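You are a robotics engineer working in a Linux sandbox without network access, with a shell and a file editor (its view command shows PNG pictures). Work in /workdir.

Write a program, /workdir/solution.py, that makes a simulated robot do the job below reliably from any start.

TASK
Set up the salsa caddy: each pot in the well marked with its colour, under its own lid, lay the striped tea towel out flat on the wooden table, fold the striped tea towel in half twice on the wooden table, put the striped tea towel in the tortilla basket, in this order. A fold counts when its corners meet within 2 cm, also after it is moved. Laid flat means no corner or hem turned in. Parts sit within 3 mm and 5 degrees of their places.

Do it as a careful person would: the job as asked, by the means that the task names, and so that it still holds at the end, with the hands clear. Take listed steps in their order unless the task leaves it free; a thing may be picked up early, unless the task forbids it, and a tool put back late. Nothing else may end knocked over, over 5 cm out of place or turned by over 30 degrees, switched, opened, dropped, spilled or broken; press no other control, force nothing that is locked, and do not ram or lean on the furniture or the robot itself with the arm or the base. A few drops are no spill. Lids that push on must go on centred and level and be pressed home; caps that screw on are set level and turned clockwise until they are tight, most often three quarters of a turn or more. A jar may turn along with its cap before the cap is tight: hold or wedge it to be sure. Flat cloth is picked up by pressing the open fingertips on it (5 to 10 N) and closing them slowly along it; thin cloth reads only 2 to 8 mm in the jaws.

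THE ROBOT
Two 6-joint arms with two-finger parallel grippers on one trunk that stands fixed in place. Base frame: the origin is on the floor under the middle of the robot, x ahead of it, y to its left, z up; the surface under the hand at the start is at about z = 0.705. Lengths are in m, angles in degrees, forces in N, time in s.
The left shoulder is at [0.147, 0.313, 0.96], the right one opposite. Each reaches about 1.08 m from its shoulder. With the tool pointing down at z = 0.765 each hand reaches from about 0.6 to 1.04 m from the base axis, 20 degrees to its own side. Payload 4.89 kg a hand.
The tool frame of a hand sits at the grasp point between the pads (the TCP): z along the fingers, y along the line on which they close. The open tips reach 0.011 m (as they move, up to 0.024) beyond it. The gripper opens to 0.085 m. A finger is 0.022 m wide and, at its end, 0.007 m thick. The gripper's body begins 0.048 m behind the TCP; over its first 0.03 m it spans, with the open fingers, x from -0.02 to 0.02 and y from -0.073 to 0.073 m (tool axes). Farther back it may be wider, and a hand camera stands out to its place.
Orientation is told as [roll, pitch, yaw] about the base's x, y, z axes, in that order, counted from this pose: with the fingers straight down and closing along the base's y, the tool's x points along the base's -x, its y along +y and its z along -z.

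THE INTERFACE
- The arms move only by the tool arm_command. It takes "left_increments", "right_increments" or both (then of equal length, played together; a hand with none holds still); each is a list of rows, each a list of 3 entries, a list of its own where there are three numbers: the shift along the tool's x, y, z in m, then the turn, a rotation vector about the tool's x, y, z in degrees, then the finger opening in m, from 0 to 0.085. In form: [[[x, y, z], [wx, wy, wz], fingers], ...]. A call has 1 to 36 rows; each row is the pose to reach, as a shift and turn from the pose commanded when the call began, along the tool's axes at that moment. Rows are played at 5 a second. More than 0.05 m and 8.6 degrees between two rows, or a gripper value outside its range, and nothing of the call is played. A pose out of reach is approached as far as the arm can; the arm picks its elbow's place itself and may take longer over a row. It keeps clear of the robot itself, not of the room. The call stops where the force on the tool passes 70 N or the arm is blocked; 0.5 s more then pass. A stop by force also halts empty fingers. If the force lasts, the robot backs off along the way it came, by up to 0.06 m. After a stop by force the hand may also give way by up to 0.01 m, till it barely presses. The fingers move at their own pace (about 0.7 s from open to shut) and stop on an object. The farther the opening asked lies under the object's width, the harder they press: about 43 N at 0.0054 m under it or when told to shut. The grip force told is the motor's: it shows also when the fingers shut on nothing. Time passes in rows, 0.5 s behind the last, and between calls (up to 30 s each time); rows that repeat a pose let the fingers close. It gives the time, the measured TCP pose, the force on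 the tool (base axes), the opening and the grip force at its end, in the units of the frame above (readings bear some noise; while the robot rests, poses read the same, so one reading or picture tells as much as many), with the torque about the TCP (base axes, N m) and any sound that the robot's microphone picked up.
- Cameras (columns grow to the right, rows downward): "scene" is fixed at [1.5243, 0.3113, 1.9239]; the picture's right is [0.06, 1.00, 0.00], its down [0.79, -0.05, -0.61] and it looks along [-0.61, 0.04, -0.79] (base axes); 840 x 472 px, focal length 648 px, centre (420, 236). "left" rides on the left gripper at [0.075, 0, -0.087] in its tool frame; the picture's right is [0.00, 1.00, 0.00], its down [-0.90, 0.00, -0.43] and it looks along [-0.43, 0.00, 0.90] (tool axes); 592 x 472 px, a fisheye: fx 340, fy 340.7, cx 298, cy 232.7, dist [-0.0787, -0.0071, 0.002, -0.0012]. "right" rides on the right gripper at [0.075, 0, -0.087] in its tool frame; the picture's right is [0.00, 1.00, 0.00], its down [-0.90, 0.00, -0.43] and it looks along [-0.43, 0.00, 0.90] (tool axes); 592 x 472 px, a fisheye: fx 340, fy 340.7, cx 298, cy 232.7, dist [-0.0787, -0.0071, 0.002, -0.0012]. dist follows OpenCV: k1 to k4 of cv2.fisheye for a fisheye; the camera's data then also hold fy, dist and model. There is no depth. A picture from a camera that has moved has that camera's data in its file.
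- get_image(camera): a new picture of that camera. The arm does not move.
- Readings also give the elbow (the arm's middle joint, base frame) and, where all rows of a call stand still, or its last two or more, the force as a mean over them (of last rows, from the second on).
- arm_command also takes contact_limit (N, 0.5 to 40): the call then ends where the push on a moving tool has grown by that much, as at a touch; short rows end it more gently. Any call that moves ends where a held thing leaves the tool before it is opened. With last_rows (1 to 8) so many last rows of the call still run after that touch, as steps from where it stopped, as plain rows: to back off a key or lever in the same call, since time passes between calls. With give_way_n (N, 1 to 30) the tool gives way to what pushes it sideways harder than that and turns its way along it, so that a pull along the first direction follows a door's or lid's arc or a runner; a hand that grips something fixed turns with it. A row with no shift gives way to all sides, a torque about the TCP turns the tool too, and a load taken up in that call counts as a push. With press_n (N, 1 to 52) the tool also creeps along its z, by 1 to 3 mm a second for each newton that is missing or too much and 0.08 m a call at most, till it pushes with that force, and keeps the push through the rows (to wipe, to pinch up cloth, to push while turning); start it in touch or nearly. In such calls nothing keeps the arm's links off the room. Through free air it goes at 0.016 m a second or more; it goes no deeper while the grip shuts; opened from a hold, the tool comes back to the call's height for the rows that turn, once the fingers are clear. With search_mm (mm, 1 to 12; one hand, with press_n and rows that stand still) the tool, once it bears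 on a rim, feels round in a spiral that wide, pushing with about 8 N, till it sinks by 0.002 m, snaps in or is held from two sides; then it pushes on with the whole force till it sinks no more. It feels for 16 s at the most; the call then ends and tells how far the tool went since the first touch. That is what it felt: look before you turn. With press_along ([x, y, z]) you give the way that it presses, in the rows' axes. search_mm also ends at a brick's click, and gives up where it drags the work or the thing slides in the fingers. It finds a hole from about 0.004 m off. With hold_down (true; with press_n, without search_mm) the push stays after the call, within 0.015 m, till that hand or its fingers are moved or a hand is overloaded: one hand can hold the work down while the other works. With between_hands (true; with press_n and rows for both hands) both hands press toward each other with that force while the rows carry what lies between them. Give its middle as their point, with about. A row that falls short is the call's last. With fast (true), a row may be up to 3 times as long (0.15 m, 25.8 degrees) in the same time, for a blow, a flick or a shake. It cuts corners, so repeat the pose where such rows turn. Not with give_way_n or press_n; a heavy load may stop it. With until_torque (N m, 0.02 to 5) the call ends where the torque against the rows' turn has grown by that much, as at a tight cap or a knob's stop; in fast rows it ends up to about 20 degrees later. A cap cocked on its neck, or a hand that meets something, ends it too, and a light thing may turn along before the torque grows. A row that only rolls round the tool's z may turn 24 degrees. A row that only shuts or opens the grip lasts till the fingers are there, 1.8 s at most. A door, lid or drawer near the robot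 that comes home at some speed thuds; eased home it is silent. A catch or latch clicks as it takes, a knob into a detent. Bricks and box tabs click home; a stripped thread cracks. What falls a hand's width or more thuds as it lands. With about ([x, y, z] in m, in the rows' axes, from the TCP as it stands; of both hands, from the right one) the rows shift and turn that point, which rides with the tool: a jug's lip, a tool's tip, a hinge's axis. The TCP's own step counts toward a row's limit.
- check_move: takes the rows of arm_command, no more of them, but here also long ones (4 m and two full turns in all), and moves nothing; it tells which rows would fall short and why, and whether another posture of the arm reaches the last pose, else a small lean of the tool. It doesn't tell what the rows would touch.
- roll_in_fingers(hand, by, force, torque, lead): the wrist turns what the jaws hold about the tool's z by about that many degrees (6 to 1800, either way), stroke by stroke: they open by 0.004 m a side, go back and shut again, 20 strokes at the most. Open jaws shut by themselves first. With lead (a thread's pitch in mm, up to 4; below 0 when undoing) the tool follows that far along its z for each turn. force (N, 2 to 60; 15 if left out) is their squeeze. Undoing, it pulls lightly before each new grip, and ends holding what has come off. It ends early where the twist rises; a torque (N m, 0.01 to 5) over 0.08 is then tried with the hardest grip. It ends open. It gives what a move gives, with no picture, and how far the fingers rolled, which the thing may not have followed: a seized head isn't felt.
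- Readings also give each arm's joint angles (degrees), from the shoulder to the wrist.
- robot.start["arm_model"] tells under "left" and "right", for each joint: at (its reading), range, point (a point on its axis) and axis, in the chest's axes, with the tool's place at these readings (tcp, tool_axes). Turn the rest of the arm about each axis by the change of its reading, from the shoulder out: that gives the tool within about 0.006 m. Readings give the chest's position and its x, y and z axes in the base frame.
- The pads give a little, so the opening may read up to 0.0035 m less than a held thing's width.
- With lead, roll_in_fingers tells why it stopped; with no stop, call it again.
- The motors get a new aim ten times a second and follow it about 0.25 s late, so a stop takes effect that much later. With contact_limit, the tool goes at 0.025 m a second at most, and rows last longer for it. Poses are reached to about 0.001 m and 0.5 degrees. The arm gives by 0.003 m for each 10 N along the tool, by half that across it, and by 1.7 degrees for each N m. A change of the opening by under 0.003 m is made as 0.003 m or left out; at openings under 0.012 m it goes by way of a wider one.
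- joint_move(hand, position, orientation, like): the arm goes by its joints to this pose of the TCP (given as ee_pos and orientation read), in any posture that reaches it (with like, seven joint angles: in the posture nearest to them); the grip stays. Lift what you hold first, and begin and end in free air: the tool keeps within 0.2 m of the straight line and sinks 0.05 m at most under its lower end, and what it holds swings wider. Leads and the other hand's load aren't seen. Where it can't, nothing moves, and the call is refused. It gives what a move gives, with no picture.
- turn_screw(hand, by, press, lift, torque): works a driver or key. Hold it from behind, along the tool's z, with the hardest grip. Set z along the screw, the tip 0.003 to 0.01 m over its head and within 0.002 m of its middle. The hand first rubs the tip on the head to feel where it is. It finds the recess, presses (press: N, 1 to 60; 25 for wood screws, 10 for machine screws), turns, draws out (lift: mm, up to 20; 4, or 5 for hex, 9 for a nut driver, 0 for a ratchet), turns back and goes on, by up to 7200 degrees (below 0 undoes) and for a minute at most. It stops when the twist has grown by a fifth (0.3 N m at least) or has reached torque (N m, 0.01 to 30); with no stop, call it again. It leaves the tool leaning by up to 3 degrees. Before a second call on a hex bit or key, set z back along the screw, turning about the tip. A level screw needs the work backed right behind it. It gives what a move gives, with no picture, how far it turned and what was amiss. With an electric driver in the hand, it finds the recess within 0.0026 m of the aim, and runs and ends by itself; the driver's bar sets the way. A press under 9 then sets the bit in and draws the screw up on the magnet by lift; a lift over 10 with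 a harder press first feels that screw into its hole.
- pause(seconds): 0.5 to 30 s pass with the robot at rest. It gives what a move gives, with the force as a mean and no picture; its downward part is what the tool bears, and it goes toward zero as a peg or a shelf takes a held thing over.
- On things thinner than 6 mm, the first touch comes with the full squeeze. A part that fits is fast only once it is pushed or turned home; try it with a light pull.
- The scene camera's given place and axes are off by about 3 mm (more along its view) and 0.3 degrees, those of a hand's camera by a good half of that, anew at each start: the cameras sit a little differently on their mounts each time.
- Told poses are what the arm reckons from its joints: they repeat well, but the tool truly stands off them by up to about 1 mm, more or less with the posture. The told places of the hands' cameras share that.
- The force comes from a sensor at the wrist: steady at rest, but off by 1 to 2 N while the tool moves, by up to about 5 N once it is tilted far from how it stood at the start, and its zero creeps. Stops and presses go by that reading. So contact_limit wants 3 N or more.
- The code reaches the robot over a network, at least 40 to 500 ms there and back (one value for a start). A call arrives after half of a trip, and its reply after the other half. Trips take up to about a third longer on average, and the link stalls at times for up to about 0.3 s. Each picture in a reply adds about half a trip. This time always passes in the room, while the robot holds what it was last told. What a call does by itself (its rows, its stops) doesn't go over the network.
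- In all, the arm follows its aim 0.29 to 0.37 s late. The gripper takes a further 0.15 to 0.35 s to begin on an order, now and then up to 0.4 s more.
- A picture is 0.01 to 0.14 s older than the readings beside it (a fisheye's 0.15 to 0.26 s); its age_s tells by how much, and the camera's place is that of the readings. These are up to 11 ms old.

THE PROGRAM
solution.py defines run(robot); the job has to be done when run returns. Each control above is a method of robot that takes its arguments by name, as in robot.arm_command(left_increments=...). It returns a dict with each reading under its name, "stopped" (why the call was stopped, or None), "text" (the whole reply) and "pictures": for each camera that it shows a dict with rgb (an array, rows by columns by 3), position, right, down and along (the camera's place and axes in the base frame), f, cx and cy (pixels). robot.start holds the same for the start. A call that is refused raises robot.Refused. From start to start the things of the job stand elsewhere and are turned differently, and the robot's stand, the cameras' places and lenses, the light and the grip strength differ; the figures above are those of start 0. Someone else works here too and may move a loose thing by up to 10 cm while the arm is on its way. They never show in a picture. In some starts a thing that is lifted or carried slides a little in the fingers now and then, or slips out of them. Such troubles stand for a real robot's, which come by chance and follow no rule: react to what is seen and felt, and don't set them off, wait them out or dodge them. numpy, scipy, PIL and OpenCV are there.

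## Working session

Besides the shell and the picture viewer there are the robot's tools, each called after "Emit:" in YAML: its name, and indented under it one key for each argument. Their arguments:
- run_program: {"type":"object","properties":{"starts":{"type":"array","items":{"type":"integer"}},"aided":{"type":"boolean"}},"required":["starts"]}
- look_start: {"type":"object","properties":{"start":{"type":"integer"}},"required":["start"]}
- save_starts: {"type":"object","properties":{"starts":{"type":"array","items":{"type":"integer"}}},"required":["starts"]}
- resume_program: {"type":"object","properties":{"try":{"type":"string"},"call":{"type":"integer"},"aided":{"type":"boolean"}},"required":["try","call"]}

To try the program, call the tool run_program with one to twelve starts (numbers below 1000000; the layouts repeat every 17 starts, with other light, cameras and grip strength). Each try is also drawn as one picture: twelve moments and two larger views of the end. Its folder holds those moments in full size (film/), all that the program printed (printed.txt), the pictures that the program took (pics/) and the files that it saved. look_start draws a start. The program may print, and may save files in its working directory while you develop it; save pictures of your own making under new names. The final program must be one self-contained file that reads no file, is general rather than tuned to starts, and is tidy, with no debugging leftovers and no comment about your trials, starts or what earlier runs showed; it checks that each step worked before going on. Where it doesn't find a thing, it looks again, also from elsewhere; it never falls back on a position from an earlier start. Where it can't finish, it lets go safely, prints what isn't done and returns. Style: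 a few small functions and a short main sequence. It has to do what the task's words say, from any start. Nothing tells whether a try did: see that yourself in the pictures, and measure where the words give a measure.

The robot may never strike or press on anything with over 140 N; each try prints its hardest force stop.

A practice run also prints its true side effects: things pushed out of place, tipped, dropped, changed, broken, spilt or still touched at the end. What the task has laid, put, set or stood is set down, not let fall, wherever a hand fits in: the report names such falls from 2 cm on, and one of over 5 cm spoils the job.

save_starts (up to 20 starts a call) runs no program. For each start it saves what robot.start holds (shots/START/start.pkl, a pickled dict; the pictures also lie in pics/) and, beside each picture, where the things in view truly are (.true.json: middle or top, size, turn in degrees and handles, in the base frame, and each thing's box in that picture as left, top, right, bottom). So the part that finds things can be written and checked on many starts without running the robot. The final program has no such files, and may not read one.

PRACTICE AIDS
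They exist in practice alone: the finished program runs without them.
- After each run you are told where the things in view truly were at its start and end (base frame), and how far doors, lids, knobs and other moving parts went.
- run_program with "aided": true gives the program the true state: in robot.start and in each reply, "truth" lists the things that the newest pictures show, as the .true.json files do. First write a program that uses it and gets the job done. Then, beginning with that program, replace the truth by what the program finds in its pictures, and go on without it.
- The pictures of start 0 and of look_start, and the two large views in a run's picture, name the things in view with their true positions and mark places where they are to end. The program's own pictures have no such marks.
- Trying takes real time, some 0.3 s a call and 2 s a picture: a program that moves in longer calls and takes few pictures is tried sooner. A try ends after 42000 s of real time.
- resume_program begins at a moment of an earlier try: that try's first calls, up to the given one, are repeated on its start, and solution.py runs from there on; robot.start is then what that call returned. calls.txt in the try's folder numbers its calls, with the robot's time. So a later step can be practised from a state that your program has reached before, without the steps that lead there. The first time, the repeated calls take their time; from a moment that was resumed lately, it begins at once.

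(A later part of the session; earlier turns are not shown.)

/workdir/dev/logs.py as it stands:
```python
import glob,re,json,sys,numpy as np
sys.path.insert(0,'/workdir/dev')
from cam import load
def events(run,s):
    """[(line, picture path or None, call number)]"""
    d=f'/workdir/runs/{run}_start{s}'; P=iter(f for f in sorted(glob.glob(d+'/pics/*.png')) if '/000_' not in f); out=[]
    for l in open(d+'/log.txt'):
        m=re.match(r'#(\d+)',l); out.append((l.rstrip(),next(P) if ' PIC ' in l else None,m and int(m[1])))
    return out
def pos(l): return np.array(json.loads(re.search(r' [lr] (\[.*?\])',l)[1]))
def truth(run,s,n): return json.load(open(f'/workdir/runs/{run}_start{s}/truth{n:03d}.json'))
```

```bash
cd /workdir; cat dev/e36.py dev/e33.py dev/x.py dev/log.py dev/gaps.py dev/full.py dev/cfg.py dev/par.py; ls runs | tail -20
```

```text
def run(robot):
    robot, arms, t = begin(robot)
    cloth = Cloth(arms.picture('left'), t.room()).whole(); near, far = cloth.halving_line(0); way = unit(far - near); angle = heading(way); side = at(ray(angle + 90), 0)
    near, far = near + P['inset'] * way + (0, 0.003 + P['dy']), far - P.get('spine', 0.014) * way + (0, 0.003 + P['dy'])
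    O = {'right': P['opening'], 'left': P.get('far', P['opening'])}; middle, half = (near + far) / 2, np.linalg.norm(far - near) / 2
    B = lambda f, **k: arms.move({h: f(h) for h in SIDE}, **k); lean = P.get('lean', 20); force = P.get('force', 6)
    arms.move({h: [w._replace(opening=O[h]) for w in ws] for h, ws in ways(pair(middle, angle, half, TOUCH + 0.1, lean), pair(middle, angle, half, TOUCH + 0.012, lean)).items()})
    B(lambda h: [arms.above(h, -0.02)], step=0.005, contact_limit=4)
    B(lambda h: [To(), To()], press_n=force)
    B(lambda h: [To(opening=o) for o in np.linspace(O[h], P.get('until', 0.012), P.get('rows', 1) + 1)[1:]], press_n=force); w = arms.opening('left'), arms.opening('right'); arms.picture('right')
    B(lambda h: [arms.above(h, 0.003)._replace(opening=0)]); say(robot, arms, f'{P} gathered {w}'); arms.picture('right')
    arms.move(ways(pair(middle, angle, half, TOUCH + 0.17, lean)), step=0.025); say(robot, arms, 'hang'); arms.picture('right')
def run(robot):
    robot, arms, t = begin(robot); report(robot)
    cloth = t.look().whole()
    for fold in FOLDS:
        t.fold(cloth, fold); cloth = t.look_closely(); print('FOLDED', 1 + (fold is FOLDS[1]), r3(cloth.box().size)); say(robot, arms, f'{r3(cloth.box().size)}')
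    t.view(corners_of(cloth.box())[0] + (0.03, 0), TABLE + 0.1)
    t.basket = t.find_basket(); t.stow(cloth); cloth = t.look_in_basket().whole(); say(robot, arms, f'{r3(cloth.box().size)} {t.basket}')
    t.view(corners_of(cloth.box())[0] + (0.03, 0), TABLE + 0.12); builtins.print(t.find_basket())

# helpers for resumed experiments
colour_gains = lambda picture: np.ones(3)
def begin(robot):
    robot.start.setdefault('pictures', {}); [robot.start['pictures'].setdefault(h, None) for h in SIDE]
    robot = Logged(robot); arms = Arms(robot)
    if not robot.things('wooden table') or not robot.things('striped tea towel'): robot.get_image(camera='left')
    tx, ty, _ = (robot.things('wooden table') or [{'top': (.686, -.136, 0)}])[0]['top']
    t = Towel(arms, Caddy({'red': np.array([tx - .346 + .14, ty + .256 + .33])}, ray(0)))
    for b in robot.things('tortilla basket'):
        if 'top' in b: t.basket = Box(np.array(b['top'][:2]), b['yaw'] + 90, BASKET)
    return robot, arms, t
def own(robot): return np.array(robot.things('striped tea towel')[0]['own_corners'])
def say(robot, arms, what):
    c = own(robot); V = lambda i, j: np.round(1000 * (c[i] - c[j])).astype(int).tolist(); D = lambda i, j: round(1000 * np.linalg.norm(c[i] - c[j]))
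    pairs = [(i, j) for i in range(4) for j in range(i) if D(i, j) < 130]
    builtins.print(f'#{robot.n}', what, 'w', arms.opening('left'), arms.opening('right'), 'z', np.round(1000 * c[:, 2] - 705).astype(int).tolist(), ' '.join(f'{i}{j}:{V(i, j)}'.replace(' ', '') for i, j in pairs))
def pair(middle, angle, half, z=None, lean=0):
    return {hand: To((lambda xy: xy if z is None else at(xy, z))(np.add(middle, side * half * ray(angle))), angle, None, side * lean * at(ray(angle + 90), 0)) for hand, side in SIDE.items()}
def ways(*pairs): return {hand: [p[hand] for p in pairs] for hand in SIDE}
def land(robot, t, middle, angle, half, length, x, lean=0, push=0.035):
    arms, high = t.arms, TOUCH + length + 0.035
    t.carry(ways(pair(middle, angle, half, high, lean)), 0.025); say(robot, arms, 'hang')
    back = (max(t.edge - 0.05, 0.3), t.y)
    t.carry(ways(*[pair(middle + (back - middle) * k / 4, angle + (90 - angle) * k / 4, half, high, lean) for k in range(1, 5)], pair(back, 90, half, TOUCH + 0.07, lean)), 0.025); say(robot, arms, 'beyond')
    t.carry(ways(pair((t.edge + 0.03, t.y), 90, half, TOUCH + 0.03, lean), pair((t.edge + x - 0.025, t.y), 90, half, TOUCH + 0.025, lean), pair((t.edge + x, t.y), 90, half, TOUCH + 0.008, lean)), 0.02); say(robot, arms, 'drawn')
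    arms.move({hand: [To(opening=0.02)] for hand in SIDE})
    arms.move(ways(pair((t.edge + x + push, t.y), 90, half, TOUCH + 0.008, lean)), step=0.012)
    t.rise(); say(robot, arms, 'released')
def nip(robot, t, hand, xy, yaw, force, opening, rows=1, lean=None, until=0.012):
    arms = t.arms; M = lambda *w, **k: arms.move({hand: list(w)}, **k)
    M(*[To(at(xy, TOUCH + r), yaw, opening, lean) for r in (0.08, 0.02)])
    M(arms.above(hand, -0.03), step=0.005, contact_limit=4)
    M(*[To()] * (2 + int(force > 12) * 4), press_n=force); z = arms.position(hand)[2]; f = arms.force(hand)[2]
    M(*[To(opening=o) for o in np.linspace(opening, until, rows + 1)[1:]], press_n=force); w = arms.opening(hand); f2 = arms.force(hand)[2]
    M(arms.above(hand, 0.003 + 0.0003 * max(force - 8, 0))._replace(opening=0))
    M(arms.above(hand, 0.04), step=0.015)
    say(robot, arms, f'F{force} o{opening} rows{rows} z{z} f{f},{f2} w{w}')
def unnip(t, hand, opening):
    arms = t.arms; M = lambda *w, **k: arms.move({hand: list(w)}, **k)
    M(arms.above(hand, -0.04), step=0.015); M(To(), To(opening=opening), To(), press_n=3); M(arms.above(hand, 0.06))
def tilted(middle, half, rise, lean, tilt, opening=None):
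    return {h: w._replace(opening=opening, lean=Rotation.from_matrix(turn([0, tilt, 0]) @ turn(w.lean)).as_rotvec(degrees=True)) for h, w in pair(middle, 90, half, TOUCH + rise, lean).items()}
def draw(robot, t, half, x, lean, tilt=35, y=None):
    arms = t.arms; y = t.y if y is None else y
    t.carry(ways(tilted((t.edge + 0.03, t.y), half, 0.03, lean, 0), tilted((t.edge + x - 0.025, y), half, 0.025, lean, tilt), tilted((t.edge + x, y), half, 0.009, lean, tilt)), 0.02); say(robot, arms, 'drawn')
    arms.move({hand: [To(opening=0.018)] for hand in SIDE}); say(robot, arms, 'opened')
    arms.move(ways(tilted((t.edge + x + 0.04, y), half, 0.035, lean, tilt)), step=0.015)
    t.rise(); say(robot, arms, f"released top {robot.things('striped tea towel')[0]['top_z']}")


import builtins, os, time
START = int(os.getcwd().split('start')[-1].split('_')[0]) if 'start' in os.getcwd().split('/')[-1] else -1
def print(*a):
    with open('log.txt', 'a') as f: builtins.print(*a, file=f)
def r3(v, n=3): return np.round(np.asarray(v, float), n).tolist()
LIMIT = 3600
class TimeUp(Exception): pass
class Logged:
    def __init__(s, r): s.r = r; s.start = r.start; s.Refused = r.Refused; s.truth = {}; s.n = 0; s.last = None; s.t0 = time.time(); s.keep(r.start)
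    def keep(s, r):
        if 'truth' in r: s.truth = r['truth']
    def things(s, n): return [t for t in s.truth if t['name'] == n]
    def tell(s):
        for t in s.things('striped tea towel'):
            line = f"   TOWEL {t['own_corners']} open {t['lies_open']} top {t['top_z']}".replace(', ', ',')
            if line != s.last: print(line); s.last = line
    def __getattr__(s, name):
        def call(**k):
            if time.time() - s.t0 > LIMIT: raise TimeUp
            r = getattr(s.r, name)(**k); s.n += 1; s.keep(r)
            if name == 'get_image':
                print(f"#{s.n} PIC {k['camera']}")
                if 'truth' in r:
                    import json; json.dump(r['truth'], open(f'truth{s.n:03d}.json', 'w'))
            else:
                for h in SIDE:
                    if h + '_increments' in k or name != 'arm_command':
                        o = {a: b for a, b in k.items() if 'incr' not in a}
                        print(f"#{s.n} t={r['t']:.0f}/{time.time()-s.t0:.0f} {h[0]} {r[h+'_ee_pos']} o={r[h+'_orientation']} F={r[h+'_ft_force']} w={r[h+'_opening']} g={r[h+'_grasp_force']} {o or ''} {(r['stopped'] or '')[:150]}".replace(', ', ','))
            s.text = r.get('text'); s.tell()
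            return r
        return call

def towel_truth(robot): return (robot.things('striped tea towel') or [None])[0]
def gaps(robot):
    t = towel_truth(robot)
    if not t: return None
    c = np.array(t['own_corners']); d = lambda i, j: round(1000 * np.linalg.norm(c[i] - c[j]))
    return [d(0, 1), d(2, 3), d(0, 3), d(1, 2), d(0, 2), d(1, 3)]
def report(robot):
    global print
    plain = print
    def print(*a):
        plain(*a)
        if a and a[0] == 'FOLDED':
            g = gaps(robot); plain('   GAPS', g)
            if g: builtins.print(f"{'#%d ' % robot.n * (a[1] == 1)}{max(g[:2]) if a[1] == 1 else max(g)}", end=', ' if a[1] < 3 else '; ')
        if a and str(a[0]).startswith(('Stopped', 'The job')): builtins.print(*a)

# dev wrapper: logs every call, reports truth at the checks; TOWEL_ONLY starts skip the pots
_run = run
def towel_truth(robot): return (robot.things('striped tea towel') or [None])[0]
def gaps(robot):
    t = towel_truth(robot)
    if not t: return None
    c = np.array(t['own_corners']); d = lambda i, j: round(1000 * np.linalg.norm(c[i] - c[j]))
    return [d(0, 3), d(1, 2), d(0, 1), d(2, 3), d(0, 2), d(1, 3)]
def run(robot):
    global print
    robot = Logged(robot); plain = print
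    def print(*a):
        plain(*a)
        if a and a[0] in ('FOLDED', 'FOLDED stow'):
            g = gaps(robot); plain('   GAPS', g)
            if g: builtins.print(f"#{robot.n} {str(a[1])[5:8] if a[0] == 'FOLDED' else 'stow'} {max(g[:2]) if a[1] == 'fold_lengthwise' else max(g)}", end='; ')
        if a and str(a[0]).startswith(('Stopped', 'The job')): builtins.print(*a)
    if TOWEL_ONLY(START): Salsa.set_up = Salsa.survey
    try: _run(robot)
    except TimeUp: builtins.print('TIME UP at', robot.n)

LIMIT = 6600
TOWEL_ONLY = lambda s: s % 2 == 1
P = dict(inset=.031,dy=.006,opening=.04,far=.055,force=5,rows=3)
024_start39
025_start39
026_start39
027_start39
028_start39
029_start39
030_start39
031_start39
032_start39
033_start39
034_start39
035_start39
036_start39
037_start39
038_start39
039_start39
040_start39
041_start39
042_start39
043_start39
```

```bash
cd /workdir; cat src/30_ware.py src/40_salsa.py; cat zz.py; cat mock.py
```

```text
# ---------------------------------------------------------------- seeing the caddy, pots and lids

TABLE = 0.705
COLOURS = ('red', 'yellow', 'green')
CADDY_TOP, WELL_SPACING, LABEL_TO_WELL = TABLE + 0.024, 0.07, 0.0425
SEAT = {'pot': TABLE + 0.036, 'lid': TABLE + 0.068}                # height of the middle when in place
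OUTER = {'pot': ((-0.024, 0.0265), (0.024, 0.027)),                 # rings: (height above the middle, radius)
         'seated pot': ((-0.012, 0.0267), (0.024, 0.027)),
         'lid': ((-0.0145, 0.0228), (-0.0078, 0.027), (-0.0068, 0.027), (0.0145, 0.0075)),
         'seated lid': ((-0.044, 0.0267), (-0.0068, 0.027), (0.0145, 0.0075))}
INNER = {'pot': ((0.024, 0.0235),), 'seated pot': ((0.024, 0.0235),), 'well': ((0.0, 0.0272),)}
AROUND = ray(np.arange(0, 360, 6)).T
Ware = namedtuple('Ware', 'kind colour middle axis')
Caddy = namedtuple('Caddy', 'wells across')


def tint(rgb, colour):
    """How strongly pixels show a colour; about 0 for wood and white, 0.3 and more for the glazes."""
    r, g, b = np.moveaxis(ndimage.gaussian_filter(rgb, (0.7, 0.7, 0)), -1, 0)
    strength = {'red': r - g - 1.5 * np.abs(g - b), 'green': 1.3 * np.minimum(g - r, g - b),
                'yellow': g - b - np.maximum(0.8 * (r - g), 3 * (g - r))}[colour]
    return np.clip(strength / (np.maximum(r, g) + 12), 0, 0.4)


def label_score(strength):
    """Where a raster of 2 mm cells shows a label: coloured at both ends, plain for some way before it."""
    patch = cv2.blur(strength, (5, 7))
    before = np.maximum(np.roll(cv2.blur(strength, (25, 5)), 7, 0), 1.5 * np.roll(cv2.blur(strength, (25, 15)), 20, 0))
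    ends = patch - np.maximum(before, 0.7 * np.roll(patch, -7, 0))
    return (np.roll(ends, 10, 1) + np.roll(ends, -10, 1)) / 2 - np.abs(np.roll(ends, 10, 1) - np.roll(ends, -10, 1)) / 4


def find_caddy(picture, near, half):
    """The middle of each colour's well and the direction from its label to it, from the row of labels."""
    grid, best = Grid.around((0, 0), half, 0.002), (0.135, None)
    for angle in range(-36, 37, 4):
        xy = near + grid.xy @ np.array([ray(angle), ray(angle + 90)])
        rgb, seen = sample(picture, np.dstack([xy, np.full(xy.shape[:2], CADDY_TOP)]))
        bars = [label_score(tint(rgb, colour) * seen) * np.roll(seen, 10, 0) for colour in COLOURS]
        for places in permutations((-1, 0, 1)):
            score = np.cbrt(np.prod([np.roll(bar, -35 * place, 1).clip(0) for bar, place in zip(bars, places)], 0))
            if score.max() > best[0]:
                middle = xy[np.unravel_index(score.argmax(), score.shape)] + LABEL_TO_WELL * ray(angle)
                wells = middle + WELL_SPACING * np.outer(places, ray(angle + 90))
                best = score.max(), Caddy(dict(zip(COLOURS, wells)), ray(angle))
    return best[1]


def contour(picture, ware, rings):
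    """For each direction, the farthest point that some of a thing's rings cover on the table's level."""
    circle = np.c_[AROUND, np.zeros(len(AROUND))] @ turn(lean_between(UP, ware.axis)).T
    points = onto_level(picture, np.vstack([ware.middle + height * ware.axis + radius * circle for height, radius in rings]), TABLE)
    return points[np.argmax(points @ AROUND.T, 0)]


def find_edges(picture, points, reach, colour=None):
    """Along each direction from a contour, where a colour (or else the dark) ends, and whether it does."""
    step = 0.5 * np.linalg.norm(at(points.mean(0), TABLE) - picture['position']) / picture['f']
    offsets = step * np.arange(-int(reach / step) - 6, int(reach / step) + 7)
    xy = points[:, None] + offsets[:, None] * AROUND[:, None]
    rgb = sample(picture, np.dstack([xy, np.full(xy.shape[:2], TABLE)]))[0]
    if colour:
        strength = tint(rgb, colour)
        strength = np.clip((strength - np.median(strength[:, -1]) - 0.02) / 0.1, 0, 1)
        score = np.linalg.norm(rgb[:, 3:-7] - rgb[:, 7:-3], axis=-1) * (strength[:, :-10] - strength[:, 10:])
    else:
        score = 100 * np.log(rgb[:, 7:-3].sum(-1) / rgb[:, 3:-7].sum(-1))
    return xy[np.arange(len(xy)), 5 + score.argmax(1)], score.max(1) > 8


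def fit(ware, picture, shift=(0.01, 0.01, 0.005), tilt=20.0, reaches=(0.014, 0.009, 0.005, 0.0025)):
    """The pose that suits a picture best, and the share of its contours that the picture confirms."""
    basis = turn(lean_between(UP, ware.axis))
    shapes = [(rings, colour) for rings, colour in ((OUTER.get(ware.kind), ware.colour), (INNER.get(ware.kind), None)) if rings]

    def posed(x):
        return ware._replace(middle=ware.middle + x[:3] * shift, axis=basis @ turn([x[3] * tilt, x[4] * tilt, 0]) @ UP)

    def misses(x):
        return np.concatenate([np.sum((xy - contour(picture, posed(x), rings)) * AROUND, 1)[found]
                               for (rings, _), (xy, found) in zip(shapes, edges)])

    x = np.zeros(5)
    for reach in reaches:
        edges = [find_edges(picture, contour(picture, posed(x), rings), reach, colour) for rings, colour in shapes]
        x = least_squares(lambda y: np.r_[np.arctan(misses(y - 1) * 3 / reach), y - 1], x + 1, max_nfev=15, xtol=1e-3).x - 1
    return posed(x), np.sum(np.abs(misses(x)) < 0.0012) / len(AROUND) / len(shapes)


def hollow(brightness):
    dark, bright = np.percentile(brightness, (5, 85))
    return dark < 0.65 * bright


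def fit_resting(ware, picture):
    """Like fit, but a thing counts as upright unless a tilt suits the picture clearly better."""
    upright, tilted = fit(ware, picture, tilt=0), fit(ware, picture)
    return tilted if tilted[1] > upright[1] + 0.04 else upright


def find_ware(picture, near, half, kind, colour, caddy):
    """The pot or lid of a colour about a place, or None."""
    grid, z = Grid.around(near, half, 0.002), TABLE + {'pot': 0.031, 'lid': 0.022}[kind]
    rgb, seen = sample(picture, grid.points(z))
    strength = tint(rgb, colour) * seen
    label = grid.xy - onto_level(picture, at(caddy.wells[colour] - LABEL_TO_WELL * caddy.across, CADDY_TOP), z)
    strength[(np.abs(label @ caddy.across) < 0.012) & (np.linalg.norm(label, axis=-1) < 0.03)] = 0
    score = grid.blur(strength, 0.013) - grid.blur(np.minimum(strength, 0.2), 0.05)
    found = [(None, 0.5)]
    for _ in range(3):
        if score.max() < 0.1:
            break
        distance = np.linalg.norm(grid.xy - grid.xy[np.unravel_index(score.argmax(), score.shape)], axis=-1)
        body = biggest((distance < 0.055) & (strength > 0.6 * np.percentile(strength[distance < 0.02], 70)), distance < 0.02)
        if hollow(rgb.max(-1)[body]) == (kind == 'pot'):
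            middle = at(grid.xy[body].mean(0), z)
            raised = at(onto_level(picture, middle, SEAT[kind]), SEAT[kind])
            on_caddy = min(np.linalg.norm(raised[:2] - well) for well in caddy.wells.values()) < 0.025
            found.append(fit_resting(Ware(kind, colour, raised if on_caddy else middle, UP), picture))
        score[(distance < 0.04) | body] = 0
    return max(found, key=lambda pair: pair[1])[0]


def shown_in_place(picture, caddy, kind, colour):
    """Whether a picture shows the open pot, or the pot under its lid, in the well of its colour."""
    seat = at(caddy.wells[colour], SEAT[kind])
    ware, share = fit(Ware('seated ' + kind, colour, seat, UP), picture, (0.004, 0.004, 0.004), 0, (0.009, 0.005, 0.003))
    top = at(ware.middle, SEAT['lid'] - 0.008) + np.arange(0.01, 0.026, 0.001)[:, None, None] * np.c_[AROUND, 0 * AROUND[:, 0]]
    print('   shown', kind, colour, r3(ware.middle - seat), r3(share, 2), hollow(sample(picture, top)[0].max(-1)))
    return (share > 0.42 and np.linalg.norm(ware.middle[:2] - seat[:2]) < 0.006
            and hollow(sample(picture, top)[0].max(-1)) == (kind == 'pot'))


# ---------------------------------------------------------------- setting up the caddy

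Grip = namedtuple('Grip', 'height before shut width carry foot')
GRIPS = {'pot': Grip(height=0.021, before=OPEN, shut=0.048, width=0.0535, carry=TABLE + 0.125, foot=0.012),
         'lid': Grip(height=0.026, before=0.05, shut=0.008, width=0.016, carry=TABLE + 0.135, foot=0.0065)}
SPOTS = ((0, 0), (0.12, 0), (0, -0.2), (0, 0.2), (-0.12, 0), (0.25, -0.15), (0.25, 0.15))


class Salsa:
    """The left hand puts the pots into their wells and the lids onto their pots."""

    def __init__(self, arms):
        self.arms, self.caddy, self.seated, self.origin = arms, None, set(), None

    def move(self, *way, **options):
        return self.arms.move({'left': way}, **options)

    def look(self, xy, z=TABLE + 0.345):
        self.move(To(at(xy + (0.095, 0), z), 0))
        return self.arms.picture('left')

    def survey(self):
        """Find the caddy afresh; gives the picture."""
        near = np.mean(list(self.caddy.wells.values()), 0) if self.caddy else np.array([0.48, 0.58])
        for spot in SPOTS:
            picture = self.look(near + spot)
            self.caddy = find_caddy(picture, near + spot, 0.26)
            if self.caddy:
                middle = np.mean(list(self.caddy.wells.values()), 0)
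                return picture if np.linalg.norm(middle - near - spot) < 0.04 else self.survey()
        raise GiveUp('the salsa caddy is not to be seen')

    def search(self, picture, kind, colour, attempt):
        """Find a loose pot or lid, and the yaw that keeps the fingers farthest from the other things."""
        near = np.mean(list(self.caddy.wells.values()), 0)
        for spot in np.roll(SPOTS, -(attempt // 2), 0):
            picture = self.look(near + spot) if any(spot) else picture
            ware = find_ware(picture, near + spot + (0.1, 0), 0.3, kind, colour, self.caddy)
            if ware:
                others = [find_ware(picture, ware.middle, 0.14, 'pot', other, self.caddy) for other in COLOURS
                          if (kind, colour) != ('pot', other)]
                return ware, free_yaw(ware, [other.middle[:2] for other in others if other])
        raise GiveUp(f'the {colour} {kind} is not to be seen')

    def look_closely(self, ware, yaw):
        """The thing as it stands now; where it glares, it is looked at from another side."""
        for side in (yaw, yaw - np.copysign(90, yaw)):
            self.move(To(at(ware.middle, ware.middle[2] + 0.125), side, OPEN))
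            found = find_ware(self.arms.picture('left'), ware.middle, 0.07, ware.kind, ware.colour, self.caddy)
            if found:
                return found
        return None

    def pick(self, ware, yaw):
        """Look closely, take the thing along its axis and lift it; tells whether it is held."""
        grip = GRIPS[ware.kind]
        ware = self.look_closely(ware, yaw)
        if not ware:
            return False
        self.origin = grasp = ware.middle + grip.height * ware.axis
        self.move(To(grasp + 0.045 * ware.axis, yaw, grip.before, lean_between(UP, ware.axis)))
        if not self.move(self.arms.toward('left', grasp), step=0.005, contact_limit=6):
            self.move(To(opening=grip.shut))
        if abs(self.arms.opening('left') - grip.width) > 0.004 or self.arms.aim['left'].opening > grip.width:
            self.withdraw(grip.before)
            return False
        return not self.move(self.arms.above('left', 0.02), To(at(grasp, grip.carry)), step=0.03)

    def withdraw(self, opening):
        self.move(To(opening=opening))
        self.move(self.arms.above('left', 0.07), To(opening=OPEN))

    def aim(self, kind, colour):
        """See the held thing and its place in one picture; gives the waypoint that would seat it."""
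        arms, grip = self.arms, GRIPS[kind]
        yaw = heading(self.caddy.across) + np.copysign(90, arms.aim['left'].yaw)
        well = self.caddy.wells[colour]
        if self.move(To(at(well + 0.075 * ray(yaw), grip.carry), yaw), step=0.03):
            return None
        picture, tcp = arms.picture('left'), arms.position('left')
        held, _ = fit(Ware(kind, colour, tcp - grip.height * UP, UP), picture, (0.004, 0.004, 0.005), 8, (0.02, 0.012, 0.007, 0.004))
        place = Ware('well', None, at(well, CADDY_TOP), UP) if kind == 'pot' else Ware('seated pot', colour, at(well, SEAT['pot']), UP)
        seen, share = fit(place, picture, (0.005, 0.005, 0.005), 0, (0.012, 0.008, 0.005, 0.003))
        print('   aim', r3(held.middle - tcp, 4), r3(held.axis), r3(seen.middle - place.middle, 4), r3(share, 2))
        if share < 0.65:
            return None
        lean = lean_between(held.axis, UP) * (held.axis[2] < np.cos(np.radians(2)))
        return To(at(well, SEAT[kind]) + seen.middle - place.middle - turn(lean) @ (held.middle - tcp), yaw, None, lean)

    def insert(self, goal, kind):
        """Lower the held thing and press it home; where it lands on the rim, step away from the point that bears."""
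        arms, foot, seat = self.arms, GRIPS[kind].foot, goal.position
        self.move(goal._replace(position=at(seat, arms.position('left')[2])), goal._replace(position=seat + (foot + 0.005) * UP), step=0.025)
        for _ in range(8):
            self.move(arms.toward('left', seat - 0.005 * UP), step=0.002, contact_limit=4)
            touch, force, moment = arms.position('left'), arms.force('left'), arms.moment('left')
            self.move(arms.above('left', -0.003), To())
            push, torque = arms.force('left') - force, arms.moment('left') - moment
            print('   insert', r3(touch - goal.position, 4), r3(push, 1), r3(torque))
            if not self.holds(kind):
                return False
            if touch[2] - seat[2] < foot / 2 - 0.0002 and push[2] > 2:
                return True
            if push[2] > 2:
                seat = at(touch - 0.0008 * unit(np.cross(UP, torque) - 0.045 * push * (1, 1, 0)), seat[2])
                self.move(arms.above('left', 0.006), arms.toward('left', at(seat, touch[2] + 0.002)), step=0.006)
        self.move(To(at(seat, GRIPS[kind].carry)))
        return False

    def holds(self, kind):
        return abs(self.arms.opening('left') - GRIPS[kind].width) < 0.004

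    def place(self, kind, colour):
        """Seat the held thing, or else set it back where it stood."""
        for attempt in range(4):
            if attempt:
                self.survey()
            goal = self.aim(kind, colour)
            if goal and self.holds(kind) and self.insert(goal, kind):
                self.seated.add((kind, colour))
                break
            if not self.holds(kind):
                break
        else:
            self.move(To(at(self.origin, GRIPS[kind].carry)))
            self.move(To(self.origin - 0.012 * UP), step=0.005, contact_limit=4)
        self.withdraw(GRIPS[kind].width + 0.016)

    def set_up(self):
        attempts = Counter()
        while True:
            picture = self.survey()
            for colour in COLOURS:
                kind = 'lid' if ('lid', colour) in self.seated else 'pot'
                if (kind, colour) in self.seated and not shown_in_place(picture, self.caddy, kind, colour):
                    self.seated.discard((kind, colour))
            missing = [thing for thing in product(SEAT, COLOURS) if thing not in self.seated]
            print('MISSING', missing)
            if not missing:
                return
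            kind, colour = missing[0]
            if attempts[kind, colour] == 7:
                raise GiveUp(f'the {colour} {kind} does not go into its place')
            if self.pick(*self.search(picture, kind, colour, attempts[kind, colour])):
                self.place(kind, colour)
            attempts[kind, colour] += 1


def free_yaw(ware, obstacles):
    """The yaw at which the open fingers keep clear of obstacles and close along the thing's tilt, if any."""
    def merit(yaw):
        fingers = ware.middle[:2] + np.outer((0.048, -0.048), ray(yaw + 90))
        room = min([0.06] + [np.linalg.norm(fingers - xy, axis=1).min() for xy in obstacles])
        return room + 0.03 * abs(ware.axis[:2] @ ray(yaw + 90)) - 0.00001 * abs(yaw)
    return max(range(-90, 91, 15), key=merit)
import glob,cv2,numpy as np,sys
rows=[]
for r in sys.argv[1:]:
    F=[f for f in sorted(glob.glob(f'runs/{r}_start*/pics/*right.png')) if '/000_' not in f][:3]
    rows.append(np.hstack([cv2.resize(cv2.imread(f)[190:320,176:416],None,fx=1.8,fy=1.8,interpolation=cv2.INTER_CUBIC)[::-1,::-1] for f in F]))
cv2.imwrite('viz/b.png',np.vstack(rows))
"""smoke test: python3 mock.py START  (kinematic mock; pictures are the start's)"""
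import pickle,json,sys,os,runpy,numpy as np
from scipy.spatial.transform import Rotation as Rot
sys.path.insert(0,'/workdir/dev'); import kin
n=int(sys.argv[1]); S=pickle.load(open(f'/workdir/shots/{n}/start.pkl','rb')); T=json.load(open(f'/workdir/shots/{n}/pics/000_scene.true.json'))['things']
D=np.diag([-1.,1,-1])
class R:
    class Refused(Exception): pass
    def __init__(s):
        s.start=dict(S,truth=T); s.t=0; s.p={h:(np.array(S[h+'_ee_pos']),kin.ori(*S[h+'_orientation']),.085) for h in('left','right')}; s.q={h:None for h in s.p}
    def reply(s):
        r=dict(t=s.t,stopped=None,text='',truth=T)
        for h,(p,A,g) in s.p.items():
            r.update({h+'_ee_pos':p.round(4).tolist(),h+'_orientation':Rot.from_matrix(A@D).as_euler('xyz',degrees=True).round(1).tolist(),h+'_ft_force':[0,0,0],h+'_mean force':[0,0,0],h+'_moment':[0,0,0],h+'_opening':round(max(g,.002),4),h+'_grasp_force':0})
        return r
    def arm_command(s,**k):
        L={len(v) for a,v in k.items() if 'incr' in a}; assert len(L)==1 and 1<=min(L)<=36,L
        json.dumps(k)
        for h in s.p:
            if h+'_increments' in k:
                p0,A0,_=s.p[h]; a,B=np.zeros(3),np.eye(3)
                for i,(d,w,g) in enumerate(k[h+'_increments']):
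                    if i%8==7: s.q[h]=kin.ik(h,p0+A0@a,A0@B,s.q[h])[0]
                    W=Rot.from_rotvec(w,degrees=True).as_matrix(); assert np.linalg.norm(d-a)<=.05 and np.degrees(Rot.from_matrix(B.T@W).magnitude())<=8.6 and 0<=g<=.085,(d,a,w,g); a,B=np.array(d),W
                s.p[h]=(p0+A0@a,A0@B,g); s.q[h],e=kin.ik(h,s.p[h][0],s.p[h][1],s.q[h])
                if e>.002: print('UNREACHABLE',h,s.p[h][0].round(3),round(e,3),s.q[h].round())
        s.t+=.2*min(L)+.5; return s.reply()
    def pause(s,seconds): s.t+=seconds; return s.reply()
    def get_image(s,camera): return dict(pictures={camera:S['pictures'][camera]},truth=T,text='',stopped=None)
os.makedirs(f'/tmp/mock_start{n}',exist_ok=True); os.chdir(f'/tmp/mock_start{n}'); open('log.txt','w')
r=R(); runpy.run_path('/workdir/solution.py')['run'](r); print('ok, t',round(r.t))
```

```bash
cd /workdir
grep -h "aim" runs/017_start5*/log.txt runs/017_start60/log.txt | head -30; cat v.py | head -40; ls runs/036_start39 runs/036_start39/pics; tail -5 runs/042_start39/log.txt
```

```text
   aim [-0.0003, 0.0015, -0.0217] [-0.01, -0.012, 1.0] [-0.0008, -0.0015, -0.0013] 1.0
   aim [-0.0001, -0.0008, -0.0228] [0.0, 0.003, 1.0] [-0.0001, -0.0024, -0.001] 0.98
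   aim [-0.0001, 0.0007, -0.0214] [-0.003, -0.006, 1.0] [-0.0016, -0.0014, -0.0016] 0.98
   aim [-0.0003, 0.0004, -0.0243] [0.003, -0.02, 1.0] [-0.0005, -0.0011, -0.0005] 0.95
   aim [-0.0007, 0.0004, -0.0257] [0.004, -0.033, 0.999] [-0.0, -0.0015, -0.0008] 0.96
   aim [-0.0003, 0.0003, -0.0259] [0.005, -0.021, 1.0] [-0.0013, -0.0013, -0.0011] 0.96
   aim [0.0005, -0.0004, -0.023] [0.004, 0.013, 1.0] [0.0042, 0.0022, 0.002] 0.97
   aim [0.0007, -0.0008, -0.0203] [0.001, 0.006, 1.0] [0.0041, 0.0019, 0.0021] 0.93
   aim [0.0002, 0.0004, -0.0224] [-0.001, -0.009, 1.0] [0.0028, -0.0023, 0.0016] 0.95
   aim [-0.0, -0.0011, -0.0235] [-0.016, -0.025, 1.0] [0.0038, -0.0019, 0.0023] 0.97
   aim [0.0003, -0.001, -0.0262] [-0.012, -0.016, 1.0] [0.0043, -0.002, 0.0021] 0.98
   aim [-0.0001, -0.0005, -0.0212] [-0.013, 0.025, 1.0] [0.0039, -0.0017, 0.0017] 0.96
   aim [-0.0012, -0.0011, -0.0212] [0.006, 0.02, 1.0] [0.0005, 0.0011, -0.0002] 0.98
   aim [-0.0004, 0.0005, -0.0213] [0.004, -0.018, 1.0] [0.0023, -0.0005, -0.0008] 1.0
   aim [-0.0003, 0.0008, -0.0203] [0.003, -0.017, 1.0] [0.0019, -0.0, -0.0003] 1.0
   aim [-0.0002, 0.0007, -0.0244] [0.0, -0.033, 0.999] [0.0031, -0.0006, 0.0009] 0.97
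   aim [0.0, 0.0006, -0.0251] [0.005, -0.031, 1.0] [0.003, -0.0, 0.0002] 0.98
   aim [-0.0, 0.0005, -0.0242] [0.013, -0.023, 1.0] [0.0029, -0.0002, 0.0002] 0.97
   aim [-0.0002, 0.0012, -0.0222] [-0.003, -0.001, 1.0] [0.0042, -0.0029, 0.0025] 0.97
   aim [-0.0004, 0.0008, -0.0226] [0.003, -0.003, 1.0] [0.0036, -0.0004, 0.0021] 0.93
   aim [0.0001, 0.0008, -0.0227] [-0.003, -0.011, 1.0] [0.0035, -0.0024, 0.0021] 0.98
   aim [0.0004, 0.001, -0.0245] [-0.003, -0.025, 1.0] [0.0044, -0.0019, 0.003] 0.98
   aim [-0.0, 0.0006, -0.0305] [0.002, -0.012, 1.0] [0.0046, -0.0018, 0.0027] 0.94
   aim [-0.0003, 0.0012, -0.0257] [-0.019, -0.033, 0.999] [0.0037, -0.002, 0.0026] 0.93
   aim [-0.0003, -0.0005, -0.0219] [0.002, 0.016, 1.0] [-0.0006, -0.0004, 0.0013] 0.97
   aim [0.0001, 0.0004, -0.022] [0.002, -0.012, 1.0] [-0.0004, 0.0025, 0.0008] 0.95
   aim [-0.0001, 0.0011, -0.0199] [0.006, -0.021, 1.0] [-0.001, 0.0013, 0.0007] 1.0
   aim [0.0003, -0.0012, -0.0235] [0.012, -0.037, 0.999] [-0.0001, 0.0, 0.0018] 0.94
   aim [0.0006, 0.0005, -0.0247] [0.02, -0.024, 1.0] [-0.0, 0.0008, 0.0015] 0.93
   aim [0.0007, 0.0006, -0.0235] [-0.003, -0.021, 1.0] [0.0016, 0.0005, 0.001] 0.89
"""python3 v.py run start [first [last]] -> viz/a.png: top-down views of all pictures with mask, truth corners"""
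import sys,glob; sys.path.insert(0,'dev')
from logs import *
exec(''.join(open(f).read() for f in sorted(glob.glob('src/*.py')))); r3=lambda *a:0; print_=print; print=lambda *a:0
import functools,os
_load=load
@functools.lru_cache(None)
def _gains(d,cam): return colour_gains(_load(f'{d}/000_{cam}.png')) if os.path.exists(f'{d}/000_{cam}.png') else np.ones(3)
def load(p): return balanced(_load(p),_gains(os.path.dirname(p),p[:-4].split('_')[-1]))
def top(png,T,ex,yc,label,mask=True,cell=.002,X=(-.02,.42),Y=.33):
    p=load(png); g=Grid((ex+X[0],ex+X[1]-1e-4),(yc-Y,yc+Y-1e-4),cell)
    im=np.ascontiguousarray(np.uint8((sample(p,g.points(TABLE+.002))[0]-1).clip(0,255))[...,::-1]); px=lambda q:tuple(int(round(a)) for a in ((np.array(q[:2])-g.origin)/g.cell)[::-1])
    if mask:
        c=Cloth(p,Grid((ex,ex+.36),(yc-.28,yc+.28),.002))
        for q in c.grid.border(c.mask): cv2.circle(im,px(q),0,(255,0,0))
        if c.area>.003:
            for h in c.long_hems()[:1]: cv2.line(im,px(h.right),px(h.left),(255,0,255),1)
            for k in c.tips():
                if k.flaw<2.5: cv2.putText(im,f'{k.flaw:.1f}',px(k.point+.03*k.inward+(0,-.012)),0,.35,(0,0,0))
    for t in T:
        if 'towel' in t['name']:
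            for k,q in enumerate(t['own_corners']): cv2.putText(im,str(k),px(q),0,.35,(0,90,0)); cv2.circle(im,px(q),1,(0,255,0),-1)
            label+=f" {t['lies_open']}"
    cv2.putText(im,label,(2,11),0,.4,(0,255,255)); return im
def sheet(ims,cols):
    ims=ims+[0*ims[0]]*(-len(ims)%cols); cv2.imwrite('viz/a.png',np.vstack([np.hstack(ims[i:i+cols]) for i in range(0,len(ims),cols)]))
def room(run,s):
    t=[t for t in json.load(open(f'shots/{int(s)%17}/pics/000_scene.true.json'))['things'] if t['name']=='wooden table'][0]['top']; return t[0]-.35,t[1]+.256
def marked(run,s,lo,hi,**k):
    E=events(run,s); ex,yc=room(run,s); out=[]
    for i,(l,p,n) in enumerate(E):
        if p and lo<=n<=hi and load(p)['position'][0]<ex+.3:
            im=top(p,truth(run,s,n),ex,yc,f'{s}#{n}',**k); X=k.get('X',(-.02,.42)); Y=k.get('Y',.33); c=k.get('cell',.002)
            for l2,p2,n2 in E[i+1:]:
                if p2: break
                if "'contact_limit': 4" in l2:
                    q=pos(l2)[:2]; yaw=json.loads(re.search(r'o=(\[.*?\])',l2)[1])[2]
                    cv2.line(im,*[tuple(int(a) for a in ((q+d*.0235*ray(yaw+90)-(ex+X[0],yc-Y))/c)[::-1]) for d in (1,-1)],(0,0,0),2)
                if l2.startswith('LOST'): cv2.putText(im,'LOST',(2,24),0,.4,(0,0,255))
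            out.append(im)
runs/036_start39:
calls.txt
film
film.png
log.txt
pics
printed.txt
solution.py
truth002.json
truth015.json
truth017.json

runs/036_start39/pics:
078_left.json
078_left.png
095_left.json
095_left.png
097_left.json
097_left.png
#9 t=165/146 l [0.5863,0.115,0.8998] o=[0.3,20.2,-0.7] F=[0.2,0.6,-1.0] w=0.0035 g=10.4  
#9 t=165/146 r [0.4145,0.1179,0.9007] o=[-0.1,-19.9,-0.5] F=[0.8,1.0,0.4] w=0.0045 g=10.3  
   TOWEL [[0.398,0.12,0.73],[0.398,0.114,0.733],[0.391,0.123,0.736],[0.392,0.121,0.73]] open 0.08 top 0.897
#10 PIC right
   TOWEL [[0.398,0.112,0.73],[0.397,0.107,0.733],[0.392,0.115,0.736],[0.393,0.114,0.73]] open 0.07 top 0.897
```

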